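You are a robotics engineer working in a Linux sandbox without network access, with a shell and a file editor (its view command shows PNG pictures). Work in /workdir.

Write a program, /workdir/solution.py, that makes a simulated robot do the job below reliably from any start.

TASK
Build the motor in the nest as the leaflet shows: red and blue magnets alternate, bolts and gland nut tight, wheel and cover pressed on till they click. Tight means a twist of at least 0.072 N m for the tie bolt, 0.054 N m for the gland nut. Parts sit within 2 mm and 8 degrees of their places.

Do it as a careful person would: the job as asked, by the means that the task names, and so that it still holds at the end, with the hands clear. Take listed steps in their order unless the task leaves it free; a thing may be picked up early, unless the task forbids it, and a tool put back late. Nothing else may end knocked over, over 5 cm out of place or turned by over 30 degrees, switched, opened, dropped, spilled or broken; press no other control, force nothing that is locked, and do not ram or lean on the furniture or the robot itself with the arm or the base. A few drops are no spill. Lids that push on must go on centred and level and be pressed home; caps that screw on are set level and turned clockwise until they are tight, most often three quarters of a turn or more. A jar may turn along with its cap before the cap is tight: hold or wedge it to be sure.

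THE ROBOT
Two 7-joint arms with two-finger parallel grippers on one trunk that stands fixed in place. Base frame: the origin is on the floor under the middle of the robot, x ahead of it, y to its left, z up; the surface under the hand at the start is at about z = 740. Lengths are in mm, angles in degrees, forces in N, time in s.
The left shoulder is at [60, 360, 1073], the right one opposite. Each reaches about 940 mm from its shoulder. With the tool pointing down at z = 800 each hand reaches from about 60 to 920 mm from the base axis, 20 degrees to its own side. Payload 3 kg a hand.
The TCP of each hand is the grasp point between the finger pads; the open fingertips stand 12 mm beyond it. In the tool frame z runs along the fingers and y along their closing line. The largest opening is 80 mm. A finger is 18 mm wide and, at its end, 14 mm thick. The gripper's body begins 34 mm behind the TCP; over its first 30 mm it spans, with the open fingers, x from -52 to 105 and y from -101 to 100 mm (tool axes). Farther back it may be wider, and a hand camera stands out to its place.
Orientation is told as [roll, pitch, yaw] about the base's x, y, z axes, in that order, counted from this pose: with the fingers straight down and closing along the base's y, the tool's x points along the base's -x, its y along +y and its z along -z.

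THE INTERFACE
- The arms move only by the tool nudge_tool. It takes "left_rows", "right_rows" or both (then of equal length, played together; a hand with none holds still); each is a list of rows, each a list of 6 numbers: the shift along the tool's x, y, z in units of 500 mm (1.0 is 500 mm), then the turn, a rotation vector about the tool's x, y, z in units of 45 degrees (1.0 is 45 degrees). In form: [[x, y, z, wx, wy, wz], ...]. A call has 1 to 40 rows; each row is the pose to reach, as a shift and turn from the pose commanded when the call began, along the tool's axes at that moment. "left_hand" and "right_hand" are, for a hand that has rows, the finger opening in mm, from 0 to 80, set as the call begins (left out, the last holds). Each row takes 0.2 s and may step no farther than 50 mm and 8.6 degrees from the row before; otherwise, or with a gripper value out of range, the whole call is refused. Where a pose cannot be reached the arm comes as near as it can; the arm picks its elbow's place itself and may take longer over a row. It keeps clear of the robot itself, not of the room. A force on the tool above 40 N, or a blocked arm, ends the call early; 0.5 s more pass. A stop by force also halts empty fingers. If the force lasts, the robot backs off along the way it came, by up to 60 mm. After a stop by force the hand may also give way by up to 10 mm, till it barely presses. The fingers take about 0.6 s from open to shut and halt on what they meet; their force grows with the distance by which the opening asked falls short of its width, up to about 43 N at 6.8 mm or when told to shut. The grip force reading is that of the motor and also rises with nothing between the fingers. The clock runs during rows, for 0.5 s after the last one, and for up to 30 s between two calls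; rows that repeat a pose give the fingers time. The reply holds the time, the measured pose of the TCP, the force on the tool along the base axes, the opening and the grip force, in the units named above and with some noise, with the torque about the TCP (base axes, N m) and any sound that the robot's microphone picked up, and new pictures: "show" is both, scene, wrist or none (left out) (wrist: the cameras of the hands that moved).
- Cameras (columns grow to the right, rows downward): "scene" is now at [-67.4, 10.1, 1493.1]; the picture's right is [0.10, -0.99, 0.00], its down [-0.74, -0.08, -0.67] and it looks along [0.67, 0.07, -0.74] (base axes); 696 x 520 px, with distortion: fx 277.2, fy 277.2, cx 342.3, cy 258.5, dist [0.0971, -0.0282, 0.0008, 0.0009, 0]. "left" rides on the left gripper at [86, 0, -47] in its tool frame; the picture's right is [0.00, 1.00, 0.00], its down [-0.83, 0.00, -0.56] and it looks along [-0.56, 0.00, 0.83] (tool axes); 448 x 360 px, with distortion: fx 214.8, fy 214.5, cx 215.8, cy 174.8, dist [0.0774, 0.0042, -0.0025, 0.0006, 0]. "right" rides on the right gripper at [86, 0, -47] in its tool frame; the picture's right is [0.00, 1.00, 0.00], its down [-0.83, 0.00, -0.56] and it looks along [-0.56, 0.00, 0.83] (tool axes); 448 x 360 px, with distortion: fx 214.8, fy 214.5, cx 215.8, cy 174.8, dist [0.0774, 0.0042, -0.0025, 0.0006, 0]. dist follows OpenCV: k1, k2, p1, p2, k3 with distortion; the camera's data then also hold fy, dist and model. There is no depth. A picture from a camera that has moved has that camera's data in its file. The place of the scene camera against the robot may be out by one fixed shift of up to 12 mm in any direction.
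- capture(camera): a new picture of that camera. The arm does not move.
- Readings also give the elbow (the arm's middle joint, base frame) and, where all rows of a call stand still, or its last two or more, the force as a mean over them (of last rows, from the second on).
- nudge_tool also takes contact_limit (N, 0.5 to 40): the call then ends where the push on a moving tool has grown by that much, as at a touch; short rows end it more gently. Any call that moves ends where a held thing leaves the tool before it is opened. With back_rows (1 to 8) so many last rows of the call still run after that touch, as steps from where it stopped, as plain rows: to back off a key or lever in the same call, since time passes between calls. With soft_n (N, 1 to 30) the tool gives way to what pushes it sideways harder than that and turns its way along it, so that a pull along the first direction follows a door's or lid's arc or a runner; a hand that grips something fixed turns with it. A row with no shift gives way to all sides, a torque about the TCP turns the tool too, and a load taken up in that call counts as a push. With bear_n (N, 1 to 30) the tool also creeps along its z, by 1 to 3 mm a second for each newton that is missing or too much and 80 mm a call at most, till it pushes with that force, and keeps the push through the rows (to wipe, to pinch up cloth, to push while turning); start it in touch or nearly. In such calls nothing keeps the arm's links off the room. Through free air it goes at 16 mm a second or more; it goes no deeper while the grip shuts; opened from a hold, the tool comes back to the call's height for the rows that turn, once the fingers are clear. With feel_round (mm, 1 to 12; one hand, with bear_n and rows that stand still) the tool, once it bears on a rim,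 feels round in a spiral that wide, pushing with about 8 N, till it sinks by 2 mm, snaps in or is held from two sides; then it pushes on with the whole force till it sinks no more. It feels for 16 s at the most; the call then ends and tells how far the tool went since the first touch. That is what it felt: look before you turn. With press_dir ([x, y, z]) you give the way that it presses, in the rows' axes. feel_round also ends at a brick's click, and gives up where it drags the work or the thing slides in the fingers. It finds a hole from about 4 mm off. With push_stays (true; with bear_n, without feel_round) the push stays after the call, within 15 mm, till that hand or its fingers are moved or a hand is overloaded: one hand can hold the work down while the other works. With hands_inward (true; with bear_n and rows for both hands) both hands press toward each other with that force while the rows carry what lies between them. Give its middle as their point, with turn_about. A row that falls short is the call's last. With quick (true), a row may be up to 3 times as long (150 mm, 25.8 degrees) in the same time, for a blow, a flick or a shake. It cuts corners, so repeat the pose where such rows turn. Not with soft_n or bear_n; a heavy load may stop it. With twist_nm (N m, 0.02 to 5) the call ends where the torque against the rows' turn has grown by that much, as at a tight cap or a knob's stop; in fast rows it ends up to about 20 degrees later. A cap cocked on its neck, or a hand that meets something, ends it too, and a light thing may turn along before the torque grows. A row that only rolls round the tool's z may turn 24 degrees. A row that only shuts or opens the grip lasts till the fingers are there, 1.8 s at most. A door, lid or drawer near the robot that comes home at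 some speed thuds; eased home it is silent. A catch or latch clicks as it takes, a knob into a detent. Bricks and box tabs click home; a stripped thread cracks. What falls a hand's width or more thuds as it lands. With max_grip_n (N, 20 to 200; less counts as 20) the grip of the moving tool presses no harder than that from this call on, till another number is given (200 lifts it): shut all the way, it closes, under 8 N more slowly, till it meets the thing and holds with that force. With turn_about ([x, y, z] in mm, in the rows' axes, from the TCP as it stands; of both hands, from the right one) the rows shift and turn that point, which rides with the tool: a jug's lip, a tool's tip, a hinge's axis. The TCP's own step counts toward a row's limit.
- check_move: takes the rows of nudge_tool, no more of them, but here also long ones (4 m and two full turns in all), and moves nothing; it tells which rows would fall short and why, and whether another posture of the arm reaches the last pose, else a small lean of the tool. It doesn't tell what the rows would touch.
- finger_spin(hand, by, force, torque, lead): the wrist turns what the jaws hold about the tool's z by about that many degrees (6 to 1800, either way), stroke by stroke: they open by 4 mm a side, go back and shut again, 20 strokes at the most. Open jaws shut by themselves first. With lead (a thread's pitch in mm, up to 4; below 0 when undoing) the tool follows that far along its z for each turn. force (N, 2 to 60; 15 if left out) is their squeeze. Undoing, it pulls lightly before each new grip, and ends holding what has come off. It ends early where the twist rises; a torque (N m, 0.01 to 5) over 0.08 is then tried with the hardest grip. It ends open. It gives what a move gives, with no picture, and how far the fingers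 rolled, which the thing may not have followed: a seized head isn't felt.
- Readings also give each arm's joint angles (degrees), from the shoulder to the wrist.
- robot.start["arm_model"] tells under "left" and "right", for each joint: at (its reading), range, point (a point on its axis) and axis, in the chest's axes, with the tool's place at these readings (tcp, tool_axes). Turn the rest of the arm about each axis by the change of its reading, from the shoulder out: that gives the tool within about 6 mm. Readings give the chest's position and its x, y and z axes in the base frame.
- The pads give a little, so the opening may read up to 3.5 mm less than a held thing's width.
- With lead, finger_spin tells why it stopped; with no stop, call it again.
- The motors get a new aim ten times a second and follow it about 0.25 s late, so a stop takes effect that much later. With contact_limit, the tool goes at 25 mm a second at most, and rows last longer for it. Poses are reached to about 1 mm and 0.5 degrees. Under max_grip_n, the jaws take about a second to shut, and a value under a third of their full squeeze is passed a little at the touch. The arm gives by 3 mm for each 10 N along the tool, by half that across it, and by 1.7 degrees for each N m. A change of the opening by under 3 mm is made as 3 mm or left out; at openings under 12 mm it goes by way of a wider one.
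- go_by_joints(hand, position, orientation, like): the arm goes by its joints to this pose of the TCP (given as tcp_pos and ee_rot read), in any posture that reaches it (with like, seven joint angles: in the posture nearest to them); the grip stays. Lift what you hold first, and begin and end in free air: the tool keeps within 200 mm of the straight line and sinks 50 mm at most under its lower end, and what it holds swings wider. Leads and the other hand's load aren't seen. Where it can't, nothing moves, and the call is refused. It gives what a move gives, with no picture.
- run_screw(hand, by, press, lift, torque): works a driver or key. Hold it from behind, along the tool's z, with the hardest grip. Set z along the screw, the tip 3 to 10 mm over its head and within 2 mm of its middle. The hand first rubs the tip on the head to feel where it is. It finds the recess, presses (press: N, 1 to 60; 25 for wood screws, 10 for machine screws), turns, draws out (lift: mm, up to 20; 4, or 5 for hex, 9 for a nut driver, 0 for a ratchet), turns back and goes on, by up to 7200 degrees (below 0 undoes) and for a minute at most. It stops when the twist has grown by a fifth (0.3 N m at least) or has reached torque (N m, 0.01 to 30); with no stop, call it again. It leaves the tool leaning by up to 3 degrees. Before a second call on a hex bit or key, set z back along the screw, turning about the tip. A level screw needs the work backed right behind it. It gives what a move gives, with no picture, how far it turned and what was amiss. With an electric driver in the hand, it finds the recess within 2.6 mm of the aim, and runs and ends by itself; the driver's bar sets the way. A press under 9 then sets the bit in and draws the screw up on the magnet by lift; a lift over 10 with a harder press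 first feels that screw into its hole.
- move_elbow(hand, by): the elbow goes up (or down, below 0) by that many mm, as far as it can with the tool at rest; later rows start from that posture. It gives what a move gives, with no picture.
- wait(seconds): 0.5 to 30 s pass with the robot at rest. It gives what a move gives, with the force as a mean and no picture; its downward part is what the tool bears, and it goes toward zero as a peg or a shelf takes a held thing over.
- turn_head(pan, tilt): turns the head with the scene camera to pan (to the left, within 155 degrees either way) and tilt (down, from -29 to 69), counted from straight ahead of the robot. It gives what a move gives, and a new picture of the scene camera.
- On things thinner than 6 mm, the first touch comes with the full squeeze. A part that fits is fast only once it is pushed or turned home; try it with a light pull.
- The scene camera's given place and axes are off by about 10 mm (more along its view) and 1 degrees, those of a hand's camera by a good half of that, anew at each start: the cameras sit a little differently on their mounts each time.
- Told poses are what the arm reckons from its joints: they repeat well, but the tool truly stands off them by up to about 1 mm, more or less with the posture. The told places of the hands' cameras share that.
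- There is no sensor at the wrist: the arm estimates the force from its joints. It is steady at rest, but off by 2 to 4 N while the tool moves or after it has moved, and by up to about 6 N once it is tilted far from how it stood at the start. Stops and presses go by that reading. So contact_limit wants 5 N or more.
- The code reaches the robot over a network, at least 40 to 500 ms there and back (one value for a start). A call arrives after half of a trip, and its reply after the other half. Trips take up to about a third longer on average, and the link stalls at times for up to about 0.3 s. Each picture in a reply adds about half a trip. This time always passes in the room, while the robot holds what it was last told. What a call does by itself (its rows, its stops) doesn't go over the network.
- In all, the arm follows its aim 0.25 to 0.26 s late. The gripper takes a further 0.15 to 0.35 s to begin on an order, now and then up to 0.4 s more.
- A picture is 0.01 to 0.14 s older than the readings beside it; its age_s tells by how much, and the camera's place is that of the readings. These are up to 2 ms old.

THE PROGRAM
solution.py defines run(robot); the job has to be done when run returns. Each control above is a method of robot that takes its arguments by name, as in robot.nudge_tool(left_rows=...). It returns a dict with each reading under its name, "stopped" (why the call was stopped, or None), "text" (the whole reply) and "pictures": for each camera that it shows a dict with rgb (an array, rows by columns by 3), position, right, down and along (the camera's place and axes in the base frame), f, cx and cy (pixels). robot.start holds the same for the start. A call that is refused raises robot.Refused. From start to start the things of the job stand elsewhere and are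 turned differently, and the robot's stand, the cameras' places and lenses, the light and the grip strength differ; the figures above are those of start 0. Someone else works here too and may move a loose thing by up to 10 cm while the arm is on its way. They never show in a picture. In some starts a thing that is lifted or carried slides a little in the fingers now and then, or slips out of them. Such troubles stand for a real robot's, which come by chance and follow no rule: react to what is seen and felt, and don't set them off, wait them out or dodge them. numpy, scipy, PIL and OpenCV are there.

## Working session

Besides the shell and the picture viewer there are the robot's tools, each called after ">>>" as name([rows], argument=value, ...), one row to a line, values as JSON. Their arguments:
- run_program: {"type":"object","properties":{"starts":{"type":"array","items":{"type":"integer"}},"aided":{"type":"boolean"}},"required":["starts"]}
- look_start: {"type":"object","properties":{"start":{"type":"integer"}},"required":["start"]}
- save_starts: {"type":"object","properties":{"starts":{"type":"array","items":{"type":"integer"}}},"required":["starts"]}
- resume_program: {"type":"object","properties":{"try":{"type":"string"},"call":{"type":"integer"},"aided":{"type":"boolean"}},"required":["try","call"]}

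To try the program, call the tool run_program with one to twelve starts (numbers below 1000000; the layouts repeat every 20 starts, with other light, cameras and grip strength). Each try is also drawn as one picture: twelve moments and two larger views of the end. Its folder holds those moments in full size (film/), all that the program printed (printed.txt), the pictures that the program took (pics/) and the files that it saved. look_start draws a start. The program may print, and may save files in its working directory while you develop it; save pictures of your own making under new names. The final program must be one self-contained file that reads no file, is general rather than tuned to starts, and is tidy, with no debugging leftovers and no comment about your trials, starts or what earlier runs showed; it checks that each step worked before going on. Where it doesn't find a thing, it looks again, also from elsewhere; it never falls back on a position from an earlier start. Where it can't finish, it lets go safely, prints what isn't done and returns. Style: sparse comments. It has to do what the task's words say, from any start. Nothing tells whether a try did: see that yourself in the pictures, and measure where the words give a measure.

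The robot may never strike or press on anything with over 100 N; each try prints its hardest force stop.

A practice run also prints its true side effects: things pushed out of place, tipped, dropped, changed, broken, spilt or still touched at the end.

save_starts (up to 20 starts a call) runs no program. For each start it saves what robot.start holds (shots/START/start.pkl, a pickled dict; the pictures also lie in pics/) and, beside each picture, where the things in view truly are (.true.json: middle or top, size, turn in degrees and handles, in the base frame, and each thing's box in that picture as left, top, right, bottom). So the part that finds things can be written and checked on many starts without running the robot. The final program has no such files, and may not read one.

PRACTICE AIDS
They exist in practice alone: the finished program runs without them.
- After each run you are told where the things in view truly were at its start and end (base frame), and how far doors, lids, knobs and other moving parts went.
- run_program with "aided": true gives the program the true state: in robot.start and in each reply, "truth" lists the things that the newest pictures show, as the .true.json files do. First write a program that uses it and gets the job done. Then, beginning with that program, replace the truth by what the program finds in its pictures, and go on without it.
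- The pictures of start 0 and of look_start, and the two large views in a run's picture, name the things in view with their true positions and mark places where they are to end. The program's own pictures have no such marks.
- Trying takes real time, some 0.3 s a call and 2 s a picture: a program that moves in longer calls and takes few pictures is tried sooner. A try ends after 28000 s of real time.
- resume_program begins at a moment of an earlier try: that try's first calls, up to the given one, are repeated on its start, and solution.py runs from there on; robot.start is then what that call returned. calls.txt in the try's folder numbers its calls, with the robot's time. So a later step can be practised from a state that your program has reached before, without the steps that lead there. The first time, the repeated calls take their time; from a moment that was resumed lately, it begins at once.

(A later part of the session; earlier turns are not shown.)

View /tmp/a.png

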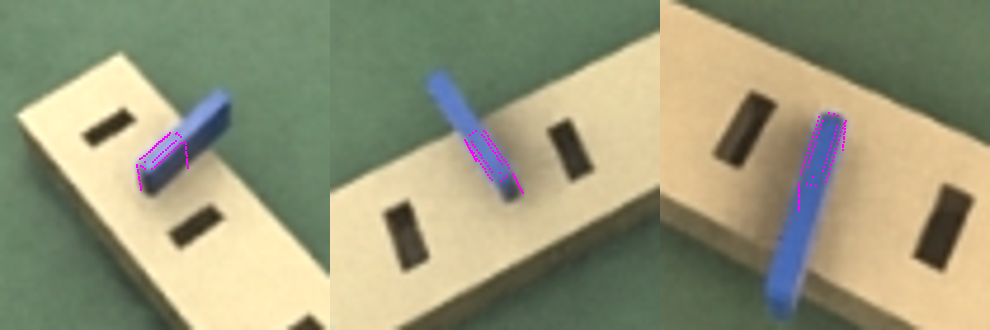

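```bash
cd /workdir/dev; wc -l v*.py x*.py h_*.py dv.py; cat v1_geom.py v2_parts.py
```

```text
   458 v1_geom.py
   119 v2_parts.py
   274 v3_arm.py
   152 v4_bench.py
   340 v5_sight.py
   194 v6_plans.py
   162 v7_hands.py
   288 v8_job.py
    21 x.py
    10 x1.py
     3 x2.py
    22 x3.py
    11 x4.py
    71 h_dev.py
    48 h_log.py
    76 dv.py
  2249 total
"""Builds the brushless motor in its nest, following the leaflet's steps."""
import functools
import itertools

import cv2
import numpy as np
from scipy import ndimage
from scipy.optimize import least_squares, linear_sum_assignment
from scipy.spatial.transform import Rotation


# ---------------------------------------------------------------- poses

def pose(x=0.0, y=0.0, z=0.0, yaw=0.0, roll=0.0, pitch=0.0):
    T = np.eye(4)
    T[:3, :3] = Rotation.from_euler("xyz", [roll, pitch, yaw], degrees=True).as_matrix()
    T[:3, 3] = x, y, z
    return T


def twist(v):
    """Pose from a shift and a rotation vector in degrees."""
    T = np.eye(4)
    T[:3, :3] = Rotation.from_rotvec(v[3:6], degrees=True).as_matrix()
    T[:3, 3] = v[:3]
    return T


def untwist(T):
    return np.r_[T[:3, 3], Rotation.from_matrix(T[:3, :3]).as_rotvec(degrees=True)]


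def inv(T):
    out = np.eye(4)
    out[:3, :3] = T[:3, :3].T
    out[:3, 3] = -T[:3, :3].T @ T[:3, 3]
    return out


def apply(T, points):
    return np.asarray(points, float) @ T[:3, :3].T + T[:3, 3]


def shifted(T, x=0.0, y=0.0, z=0.0):
    out = T.copy()
    out[:3, 3] += x, y, z
    return out


def wrap(angle, period=360.0):
    return (angle + period / 2) % period - period / 2


def unit(v):
    return v / (np.linalg.norm(v, axis=-1, keepdims=True) + 1e-9)


def square_to(v, axis):
    """The way of v, without what lies along the unit axis."""
    return unit(v - (v * axis).sum(-1, keepdims=True) * axis)


def spread(poses, points):
    """The points as each of the poses carries them."""
    poses = np.asarray(poses)
    return points @ poses[:, :3, :3].transpose(0, 2, 1) + poses[:, None, :3, 3]


def about(point, turn):
    """A turn (rotation vector, degrees) about a point."""
    return twist(np.r_[point, turn]) @ pose(*-np.asarray(point))


def yaw_of(T):
    return np.degrees(np.arctan2(T[..., 1, 0] - T[..., 0, 1], T[..., 0, 0] + T[..., 1, 1]))


def tilt_of(T):
    return np.degrees(np.arccos(np.clip(T[..., 2, 2], -1, 1)))


def apart(A, B):
    return float(np.hypot(*(A[:2, 3] - B[:2, 3])))


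DOWN = np.diag([-1.0, 1.0, -1.0, 1.0])
UP = np.array([0.0, 0.0, 1.0])


# ---------------------------------------------------------------- shapes

class Disc:
    def __init__(self, r, x=0.0, y=0.0):
        self.r, self.c = r, np.array([x, y], float)
        a = np.arange(20) * np.pi / 10
        self.p = self.c + r * np.c_[np.cos(a), np.sin(a)]

    def outside(self, q):
        return np.hypot(q[..., 0] - self.c[0], q[..., 1] - self.c[1]) - self.r

    def rim(self, step):
        n = 4 * max(3, int(np.pi * self.r / step / 2))
        a = (np.arange(n) + 0.5) * 2 * np.pi / n
        out = np.c_[np.cos(a), np.sin(a)]
        return self.c + self.r * out, out

    def sides(self, eye):
        d = eye[:2] - self.c
        if np.hypot(*d) < 1.2 * self.r:
            return np.zeros((0, 2)), np.zeros((0, 2))
        a = np.arctan2(d[1], d[0]) + np.arccos(self.r / np.hypot(*d)) * np.array([-1, 1])
        out = np.c_[np.cos(a), np.sin(a)]
        return self.c + self.r * out, out


class Poly:
    """Convex outline, corners given anticlockwise."""

    def __init__(self, corners):
        self.p = np.array(corners, float)
        self.d = np.roll(self.p, -1, 0) - self.p
        self.n = np.c_[self.d[:, 1], -self.d[:, 0]] / np.linalg.norm(self.d, axis=1)[:, None]
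        self.h = (self.n * self.p).sum(1)
        self.c = self.p.mean(0)
        self.r = np.linalg.norm(self.p - self.c, axis=1).max()

    def outside(self, q):
        return (q[..., :2] @ self.n.T - self.h).max(-1)

    def rim(self, step):
        points, out = [], []
        for p, d, n in zip(self.p, self.d, self.n):
            length = np.hypot(*d)
            k = max(1, int((length - 1.5) / step))
            along = 0.5 + (np.arange(k) - (k - 1) / 2) * step / length
            points.append(p + along[:, None] * d)
            out.append(np.tile(n, (k, 1)))
        return np.vstack(points), np.vstack(out)

    def sides(self, eye):
        front = self.n @ eye[:2] > self.h
        edge = front != np.roll(front, 1)
        out = self.n + np.roll(self.n, 1, 0)
        return self.p[edge], (out / np.linalg.norm(out, axis=1)[:, None])[edge]


def box(a, b, x=0.0, y=0.0, cut=0.0):
    """Rectangle of half sizes a, b, its corners cut by that much."""
    if not cut:
        return Poly([(x + a, y - b), (x + a, y + b), (x - a, y + b), (x - a, y - b)])
    quarter = [(a, b - cut), (a - cut, b)]
    half = quarter + [(-u, v) for u, v in quarter[::-1]]
    return Poly(np.array(half + [(-u, -v) for u, v in half]) + (x, y))


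def rounded(a, r):
    """Square of half size a with corners of that radius."""
    angles = np.radians([quarter + t for quarter in range(0, 360, 90) for t in (0, 30, 60, 90)])
    return Poly((a - r) * np.repeat(corners(1), 4, 0) + r * np.c_[np.cos(angles), np.sin(angles)])


def corners(d):
    return [(d, d), (-d, d), (-d, -d), (d, -d)]


def hull(points):
    return Poly(cv2.convexHull(np.round(points[:, :2], 1).astype(np.float32))[:, 0])


class Slab:
    """An upright prism. show: its edges worth matching (top, sides, bottom, holes' rims above and under)."""

    def __init__(self, outline, z0, z1, show="", holes=()):
        self.outline, self.z0, self.z1, self.show = outline, z0, z1, show
        self.holes = [h if isinstance(h, tuple) else (h, z0 - 1, z1 + 1) for h in holes]
        self.points = np.array([(x, y, z) for z in (z0, z1) for x, y in outline.p])

    def distance(self, q):
        return np.maximum(self.outline.outside(q), np.maximum(self.z0 - q[..., 2], q[..., 2] - self.z1))

    def hides(self, points, eye, grow):
        ray = eye - points + 1e-6
        offset, flat = points[:, :2] - self.outline.c, (ray[:, :2] ** 2).sum(1)
        middle = -(offset * ray[:, :2]).sum(1) / flat
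        half = np.sqrt(np.maximum(middle ** 2 - ((offset ** 2).sum(1) - (self.outline.r + grow) ** 2) / flat, 0))
        levels = (np.array([self.z0 + 0.1, self.z1 - 0.1]) - points[:, 2:]) / ray[:, 2:]
        near = np.maximum(np.maximum(levels.min(1), middle - half), 0.003)
        far = np.minimum(np.minimum(levels.max(1), middle + half), 1.0)
        hidden = far > near
        if hidden.any():
            t = near[hidden, None] + (far - near)[hidden, None] * np.linspace(0.01, 0.99, 11)
            q = points[hidden, None] + t[..., None] * ray[hidden, None]
            inside = self.outline.outside(q) < grow
            for hole, low, high in self.holes:
                inside &= ~((hole.outside(q) < -grow) & (q[..., 2] >= low) & (q[..., 2] <= high))
            hidden[hidden] = inside.any(1)
        return hidden


class Shape:
    """A thing made of slabs, with further marks (outline, z) on its faces."""

    def __init__(self, *slabs, marks=(), step=1.2):
        self.slabs, self.step = slabs, step
        rims = list(marks)
        for s in slabs:
            rims += [(s.outline, z) for key, z in (("t", s.z1), ("b", s.z0)) if key in s.show]
            rims += [(h[0], z) for key, z in (("h", s.z1), ("u", s.z0)) if key in s.show for h in s.holes
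                     if h[1] < z < h[2]]
        self.rims = []
        for outline, z in rims:
            p, out = outline.rim(step)
            zero = np.zeros(len(p))
            self.rims.append((np.c_[p, zero + z], np.c_[-out[:, 1], out[:, 0], zero], np.c_[out, zero]))
        self.points = np.vstack([s.points for s in slabs])
        self.height = self.points[:, 2].max()
        self.middle = (self.points.min(0) + self.points.max(0)) / 2
        self.radius = np.linalg.norm(self.points - self.middle, axis=1).max()

    def distance(self, q):
        return np.min([s.distance(q) for s in self.slabs], 0)

    @functools.lru_cache(None)
    def skin(self, step):
        """Points on the surface, about that far apart."""
        points = []
        for s in self.slabs:
            rim = s.outline.rim(step)[0]
            rim = np.vstack([rim, s.outline.p]) if isinstance(s.outline, Poly) else rim
            face = lattice(s.outline.r, step)[:, :2] + s.outline.c
            face = face[s.outline.outside(face) < -1]
            points += [(*p, z) for z in np.linspace(s.z0, s.z1, int((s.z1 - s.z0) / step) + 2) for p in rim]
            points += [(*p, z) for z in (s.z0, s.z1) for p in face]
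        points = np.array(points)
        return points[self.distance(points) > -0.5]

    def hides(self, points, eye, grow):
        return np.any([s.hides(points, eye, grow) for s in self.slabs], 0)
< truncated lines 292-370 >
...             uv = np.round(8 * self.pixels(q[q[:, 2] > 5])).astype(np.int32)
                    cv2.fillConvexPoly(mask, cv2.convexHull(uv), 1, shift=3)
        brush = np.ones((2 * abs(grow) + 1,) * 2, np.uint8)
        return (cv2.dilate if grow > 0 else cv2.erode)(mask, brush) > 0

    def field(self, blur):
        """Edge strength by direction, as a vector at twice the edge's angle, of length below 1."""
        if blur not in self._fields:
            soft = cv2.GaussianBlur(self.image, (0, 0), blur)
            gx, gy = (cv2.Sobel(soft, cv2.CV_32F, *d, ksize=3) / 8 for d in ((1, 0), (0, 1)))
            xx, yy, xy = (gx * gx).mean(2), (gy * gy).mean(2), (gx * gy).mean(2)
            level = (0.03 * soft.mean(2) + 1.0) / np.hypot(blur, 1.0) + 0.7 * self.noise / blur ** 2
            self._fields[blur] = np.dstack([xx - yy, 2 * xy]) / (xx + yy + level ** 2)[..., None]
        return self._fields[blur]


def sample(image, uv):
    n = uv.size // 2
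    flat = np.zeros((n // 256 + 1, 256, 2), np.float32)
    flat.reshape(-1, 2)[:n] = uv.reshape(-1, 2)
    out = cv2.remap(image, flat, None, cv2.INTER_LINEAR, borderMode=cv2.BORDER_REPLICATE)
    return out.reshape(-1, *image.shape[2:])[:n].reshape(uv.shape[:-1] + image.shape[2:])


def unhidden(points, eye, things):
    """Which points none of the things (shape, pose) hides from the eye."""
    seen = np.ones(len(points), bool)
    for shape, T in things:
        back = inv(T)
        q, e = apply(back, points), apply(back, eye)
        near = np.linalg.norm(np.cross(shape.middle - e, unit(q - e)), axis=1) < shape.radius + 1
        if near.any():
            seen[near] &= ~shape.hides(q[near], e, 0.6)
    return seen


def visible_edges(view, shape, Q, others):
    """The edges that show with the shape at Q (camera frame): points, outward normals, curves, pixels, pixel normals."""
    P, T, N, ids = shape.edges(inv(Q)[:3, 3])
    uv = view.pixels(apply(Q, P))
    d = view.pixels(apply(Q, P + 0.1 * T)) - uv
    n = np.c_[d[:, 1], -d[:, 0]] / (np.linalg.norm(d, axis=1)[:, None] + 1e-9)
    keep = view.within(uv) & unhidden(apply(view.camera @ Q, P), view.camera[:3, 3], (*others, *view.blockers))
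    return P[keep], N[keep], ids[keep], uv[keep], n[keep]


def nearest_edges(view, uv, n, window):
    """Offset along n to the best edge within the window, and a weight from its contrast."""
    steps = np.arange(-window - 1.5, window + 1.51, 0.5)
    t = np.c_[-n[:, 1], n[:, 0]]
    line = uv[:, None] + steps[None, :, None] * n[:, None]
    profile = sum(sample(view.image, line + k * t[:, None]) for k in (-1.2, -0.4, 0.4, 1.2)) / 4
    slope = (profile[:, 4:] + 2 * profile[:, 3:-1] - 2 * profile[:, 1:-3] - profile[:, :-4]) / 4
    g = np.sqrt((slope ** 2).mean(2))
    at = steps[3:-3]
    mid = g[:, 1:-1]
    peaks = np.where((mid >= g[:, :-2]) & (mid >= g[:, 2:]), mid, 0)
    k = (np.sqrt(peaks) * np.exp(-0.5 * (at / (0.7 * window)) ** 2)).argmax(1)
    i = np.arange(len(k))
    a, b, c = g[i, k], g[i, k + 1], g[i, k + 2]
    offset = at[k] + 0.25 * (a - c) / np.minimum(a - 2 * b + c, -1e-6)
    level = 0.035 * profile.mean((1, 2)) + 0.8 * view.noise + 0.5
    strength = peaks[i, k] ** 2
    return np.clip(offset, -window - 1, window + 1), strength / (strength + level ** 2)


class Fit:
    def __init__(self, x, score, count):
        self.x, self.score, self.count, self.pose = x, score, count, None


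def refine(views, shape, place, x0, sigma, others=(), windows=(4, 3, 2, 1.5, 1.5), start=None, slack=0.3):
    """Fits the numbers x, where place(x, view) is the shape's pose in the camera's frame, to the pictures' edges.

    x0 and sigma are the prior; each curve may also grow or shrink by about slack mm."""
    x0, sigma = np.array(x0, float), np.array(sigma, float)
    x = x0.copy() if start is None else np.array(start, float)
    m, curves = len(x), len(shape.rims) + len(shape.slabs)
    grown = np.zeros(curves)
    prior = np.r_[1 / sigma ** 2, np.full(curves, 1 / slack ** 2)]
    for window in windows:
        rows = []
        for view in views:
            Q = place(x, view)
            P, N, ids, _, n = visible_edges(view, shape, Q, others)
            if len(P) < 4:
                continue
            P = P + N * grown[ids, None]
            uv = view.pixels(apply(Q, P))
            J = np.zeros((len(P), m + curves))
            for k in range(m):
                moved = view.pixels(apply(place(x + 0.01 * np.eye(m)[k], view), P))
                J[:, k] = ((moved - uv) * n).sum(1) / 0.01
            J[np.arange(len(P)), m + ids] = ((view.pixels(apply(Q, P + 0.01 * N)) - uv) * n).sum(1) / 0.01
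            rows.append((J, *nearest_edges(view, uv, n, window)))
        if not rows:
            return Fit(x, 0.0, 0)
        J, r, w = (np.concatenate(c) for c in zip(*rows))
        step = np.zeros(m + curves)
        for scale in (0.6, 0.4, 0.3):
            weight = w / (1 + ((r - J @ step) / (scale * window)) ** 2) ** 2
            H = J.T @ (J * weight[:, None]) + np.diag(prior)
            step = np.linalg.solve(H, J.T @ (weight * r) - prior * np.r_[x - x0, grown])
        x, grown = x + step[:m], grown + step[m:]
    score = float(np.mean(w * np.exp(-0.5 * ((r - J @ step) / 0.7) ** 2)))
    return Fit(x, score, len(r))


def lattice(span, step, heights=(0.0,)):
    g = np.arange(-int(span / step), int(span / step) + 1) * step
    return np.array([(x, y, z) for x in g for y in g for z in heights], float)


def scan(views, shape, poses, shifts, others=(), blur=1.2, most=140):
    """For each pose the shift at which the shape's edges match the pictures best: [(score, pose)], best first."""
    found = []
    for T in poses:
        total, weight = 0.0, 1e-6
        for view in views:
            back = inv(view.camera)
            P, _, _, _, n = visible_edges(view, shape, back @ T, others)
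            if len(P) < 12:
                continue
            pick = np.linspace(0, len(P) - 1, min(most, len(P))).astype(int)
            uv = view.pixels(apply(back @ T, P[pick])[None] + (shifts @ back[:3, :3].T)[:, None])
            along = np.c_[n[pick, 0] ** 2 - n[pick, 1] ** 2, 2 * n[pick, 0] * n[pick, 1]]
            total = total + len(P) * ((sample(view.field(blur), uv) * along).sum(-1) * view.within(uv, 1)).mean(1)
            weight += len(P)
        found.append((float(np.max(total) / weight), shifted(T, *shifts[np.argmax(total)])))
    return sorted(found, key=lambda f: -f[0])


def settle(views, shape, T, sigma, others=(), **options):
    """The shape's pose near T as the pictures show it; sigma is the doubt in shift and turn about its middle."""
    middle = apply(T, shape.middle)

    def moved(x):
        return shifted(about(middle, x[3:]) @ T, *x[:3])

    fit = refine(views, shape, lambda x, view: inv(view.camera) @ moved(x), np.zeros(6), sigma, others, **options)
    fit.pose = moved(fit.x)
    return fit


# ---------------------------------------------------------------- the kit (mm; z = 0 is a thing's underside)

BOLT_HOLES = corners(23.5)
SLOTS = [(11.8, 0.0), (0.0, 11.8), (-11.8, 0.0), (0.0, -11.8)]

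NEST = Shape(Slab(box(61, 61), 0, 6, "t"),
             Slab(box(42.5, 42.5, cut=6), 6, 40, "ts", [(Disc(19.5), 36.2, 41), Disc(5.3)]),
             *(Slab(box(*((4.6, 6.5, s * 35, t * 20.7) if k else (6.5, 4.6, t * 20.7, s * 35))), 40, 45)
               for k in (0, 1) for s in (-1, 1) for t in (-1, 1)),
             marks=[(Disc(19.5), 40), (Disc(5.3), 36.2)], step=2.0)
FLANGE = Shape(Slab(box(30, 30, cut=3), 3, 10, "ts", [(Disc(13.2), 6, 11), Disc(7)]),
               Slab(Disc(24.7), 10, 13.5, "", [Disc(13.6)]), Slab(Disc(19), 0, 3, "", [Disc(7)]),
               marks=[(Disc(14.2), 13.5), (Disc(7.1), 6), (Disc(24), 13.7), *((Disc(2.2, *c), 10) for c in BOLT_HOLES)])
SHIELD = Shape(Slab(box(30, 30, cut=3), 0, 12.3, "ts", [Disc(6)]),
               Slab(Disc(23.9), 12.3, 16.2, "th", [Disc(21.6)]),
               *(Slab(Disc(2.6, *c), 12.3, 17) for c in corners(11.3)),
               *(Slab(Disc(1.3, *c), 17, 23.5) for c in corners(11.3)),
               marks=[(Disc(6), 12.5), *((Disc(2.55, *c), 12.3) for c in BOLT_HOLES)])
ROTOR = Shape(Slab(Disc(3.5), 0, 1.4), Slab(Disc(4.8), 1.4, 40, "sb"), Slab(Disc(6.5), 40, 45), Slab(Disc(16.4), 45, 76.5, "tsb"),
              Slab(Disc(4.8), 76.5, 107, "ts"), Slab(Disc(2.9), 107, 114.6, "ts"), step=1.0,
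              marks=[(box(6.2, 2.2, x, y) if y else box(2.2, 6.2, x, y), 76.7) for x, y in SLOTS])
STATOR = Shape(Slab(box(29.7, 29.7, cut=17), 0, 52, "tsbh", [Disc(24.8)]), Slab(Disc(24.8), 4, 44, "", [Disc(17.5)]),
               Slab(box(2, 8, -32), 30, 42), step=1.6)
BEARING = Shape(Slab(Disc(12.9), 0.3, 7.9, "tb", [Disc(5)]), marks=[(Disc(10.7), 7.9), (Disc(7.1), 7.9), (Disc(4.95), 7.9)])
RING = Shape(Slab(Disc(16), 0.3, 3, "tb"), Slab(Disc(8), 3, 7.8, "th", [Disc(4.9)]))
WASHER = Shape(Slab(Disc(12), 0, 1.4, "t", [Disc(5.3)]))
MAGNET = Shape(Slab(box(6, 2), 1.2, 28.4, "tsb"), Slab(box(5.2, 1.2), 0, 29.6, "tb"), step=0.7)
BOLT = Shape(Slab(Disc(2.15), 0.6, 66, "s"), Slab(Disc(4.4), 66, 70, "tsb"), step=0.7)
BOLT_HOLE = Shape(Slab(Disc(4), 62, 63, "h", [Disc(2.55)]), step=0.7)
BOARD = Shape(Slab(Disc(20.3), 0, 1.6, "t", [Disc(6.5)]), Slab(box(2.8, 6.2, -16), 1.6, 7.6, "t"),
              marks=[(Disc(3.1, *c), 1.6) for c in corners(11.3)])
WHEEL = Shape(Slab(Disc(12), 0, 9, "tsb"), Slab(Disc(6.5), 9, 10, "h", [Disc(3)]), step=1.0)
COVER = Shape(Slab(Disc(26.6), 0, 21.3, "tsb"), Slab(Disc(25), 21.3, 23), Slab(Disc(7.5), 23, 32, "th", [Disc(4.8)]),
              step=1.6)
NUT = Shape(Slab(Disc(11.8), 0, 11, "sb"), Slab(Disc(11), 11, 15, "th", [Disc(3.8)]), step=1.0)
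DRIVER = Shape(Slab(Disc(3), 0, 85), Slab(Disc(13), 85, 118), Slab(box(6, 3.3, -24.7), 102, 108, "t"),
               Slab(rounded(20.8, 6), 118, 217, "tsb"), Slab(box(17, 17), 113, 221), step=1.6,
               marks=[(box(5, 1), 221), (box(1, 5), 221)])

# Fixtures in the nest's frame.
TRAY = Shape(Slab(box(22, 110, 80, 298), 0, 8, "t"),
             *(Slab(Disc(r, 80, y), 8, z) for y in (211, 269, 327, 385) for r, z in ((8, 16.8), (4.4, 24))), step=4)
MAGNET_RACK = Shape(Slab(box(16, 72, -50, -170), 0, 16, "t"), step=4)
BOLT_RACK = Shape(Slab(box(14, 72, 105, -145), 0, 46, "t"), step=4)
TOOL_STAND = Shape(Slab(box(35, 95, 100, -350), 0, 70, "t"), step=4)
ROTOR_STAND = Shape(Slab(box(26, 26, 75, 125, cut=5), 0, 44, "th", [Disc(5.3, 75, 125)]), step=2)
BOARD_STAND = Shape(Slab(Disc(21, -35, -310), 0, 6), Slab(Disc(9, -35, -310), 6, 16.8))
FIXTURES = [NEST, TRAY, MAGNET_RACK, BOLT_RACK, TOOL_STAND, ROTOR_STAND, BOARD_STAND]
NEST_PLATE = Shape(NEST.slabs[0])
PROPS = Shape(Slab(Disc(4, 100, -395), 0, 100), Slab(Disc(17, 100, -395), 90, 198), Slab(box(100, 130, 395, 450), 0, 110), step=50)
WALLS = Shape(Slab(box(900, 50, 0, 705), 0, 900), Slab(box(50, 900, 525, 0), 0, 900), step=50)
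LEAFLET = Shape(*(Slab(box(85 - 6.25 * k, 107, 82 + 6.25 * k, y), 0, 19.2 * (k + 1)) for k in range(13) for y in (-107, 107)),
                step=50)


class Hold:
    """Where the jaws can pinch a part: the width there, a point on its axis, how far the TCP stays short of that point,
    the turns of the jaws that suit (None: any) and how far they may sit off the middle. With placing, the part can go
    into the motor from this hold."""

    def __init__(self, width, z, short=0.0, jaws=None, aside=0.0, placing=False, girth=0.0):
        self.width, self.z, self.short, self.jaws, self.aside, self.placing = width, z, short, jaws, aside, placing
        self.girth = max(girth, width)


class Part:
    """seat and home are poses in the nest's frame; the part looks the same after each period of turn (0: round) and,
    with flips, upside down. Over its seat it meets the motor at the height entry and may be let go below the height
    loose. It is aimed at the part named onto. plug: the middle of its white connector, and its period without that.
    press: the opening with which the fingertips can press it down."""

    def __init__(self, name, shape, seat, entry, loose, holds, period=0, flips=False, home=None, onto=None, plug=None,
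                 press=None):
        self.name, self.shape, self.seat, self.entry, self.loose, self.holds = name, shape, seat, entry, loose, holds
        self.period, self.flips, self.home, self.onto, self.plug, self.press = period, flips, home, onto, plug, press
        self.flip, self.slender = pose(z=shape.height, roll=180), shape.height > 2 * holds[0].width
        self.pose, self.lost, self.oriented, self.fitted, self.fast, self.colour = None, False, True, False, False, 0

    @property
    def middle(self):
        return apply(self.pose, self.shape.middle)


def kit():
    square, eight, wide, flat = (0, 90, 180, 270), range(0, 360, 45), (90, 270), (0, 180)

    def top(*numbers):
        return Hold(*numbers, placing=True)

    def bearing(name, z, entry, loose, short, y, onto):
        return Part(name, BEARING, pose(z=z), entry, loose, [top(25.6, 5.5, short)], 0, True, pose(80, y, 17), onto,
                    press=13 if onto else 0)

    parts = [
        Part("flange", FLANGE, pose(z=37), 6, 4.5, [top(60, 7, 7, square, 20)], 90),
        bearing("front bearing", 44, 7, 6.2, 9, 211, None),
        Part("rotor", ROTOR, pose(z=12), 40, 5, [top(9.6, 94), Hold(32.8, 56), Hold(9.6, 28)], 90),
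        *(Part(f"magnet {i + 1}", MAGNET, None, 30, 18, [top(12, 27, 0, wide), Hold(12, 1, 0, wide), Hold(4, 1, 0, flat)],
               180, True, pose(-50, -116 - 36 * i, 4), "rotor") for i in range(4)),
        Part("balance ring", RING, pose(z=88.5), 38.5, 15, [top(32, 2, 5.5), top(16, 6, 9.8)], home=pose(80, 327, 17),
             onto="rotor", press=13),
        Part("stator", STATOR, pose(z=47.5), 80, 3, [top(59.4, 49, 2, eight), Hold(59.4, 8, 6, eight)], 360,
             plug=((-32, 0, 39), 45)),
        bearing("rear bearing", 97, 30, 12, 6, 269, "rotor"),
        Part("washer", WASHER, pose(z=105), 22, 10, [top(24, 1.2, 6)], 0, True, pose(80, 385, 17), "rotor", press=13),
        Part("shield", SHIELD, pose(z=97.5), 30, 3, [top(60, 9, 6, square, 20)], 90),
        *(Part(f"bolt {i + 1}", BOLT, pose(*c, 47), 63, 24, [Hold(4.4, 55.5, placing=True, girth=8.8), Hold(4.4, 34), Hold(4.4, 12)],
               home=pose(105, -91 - 36 * i, 4), onto="shield") for i, c in enumerate(BOLT_HOLES)),
        Part("driver", DRIVER, pose(100, -306, 5), 65, 2, [top(42, 199, 0, square), Hold(42, 135, 0, square)], 360,
             home=pose(100, -306, 5)),
        Part("hall board", BOARD, pose(z=114.5), 12.5, 5, [top(40.6, 1.2, 7.5)], 360, home=pose(-35, -310, 17), onto="shield",
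             plug=((-16, 0, 5), 90)),
        Part("wheel", WHEEL, pose(z=119), 8, 4.5, [top(24, 6.5, 6.5)], flips=True, onto="rotor", press=0),
        Part("cover", COVER, pose(z=110), 20, 3.2, [top(53.2, 17, 2)], onto="shield", press=0),
        Part("gland nut", NUT, pose(z=137), 6, 4.6, [top(23.6, 10, 4)], onto="cover"),
    ]
    return {p.name: p for p in parts}
```

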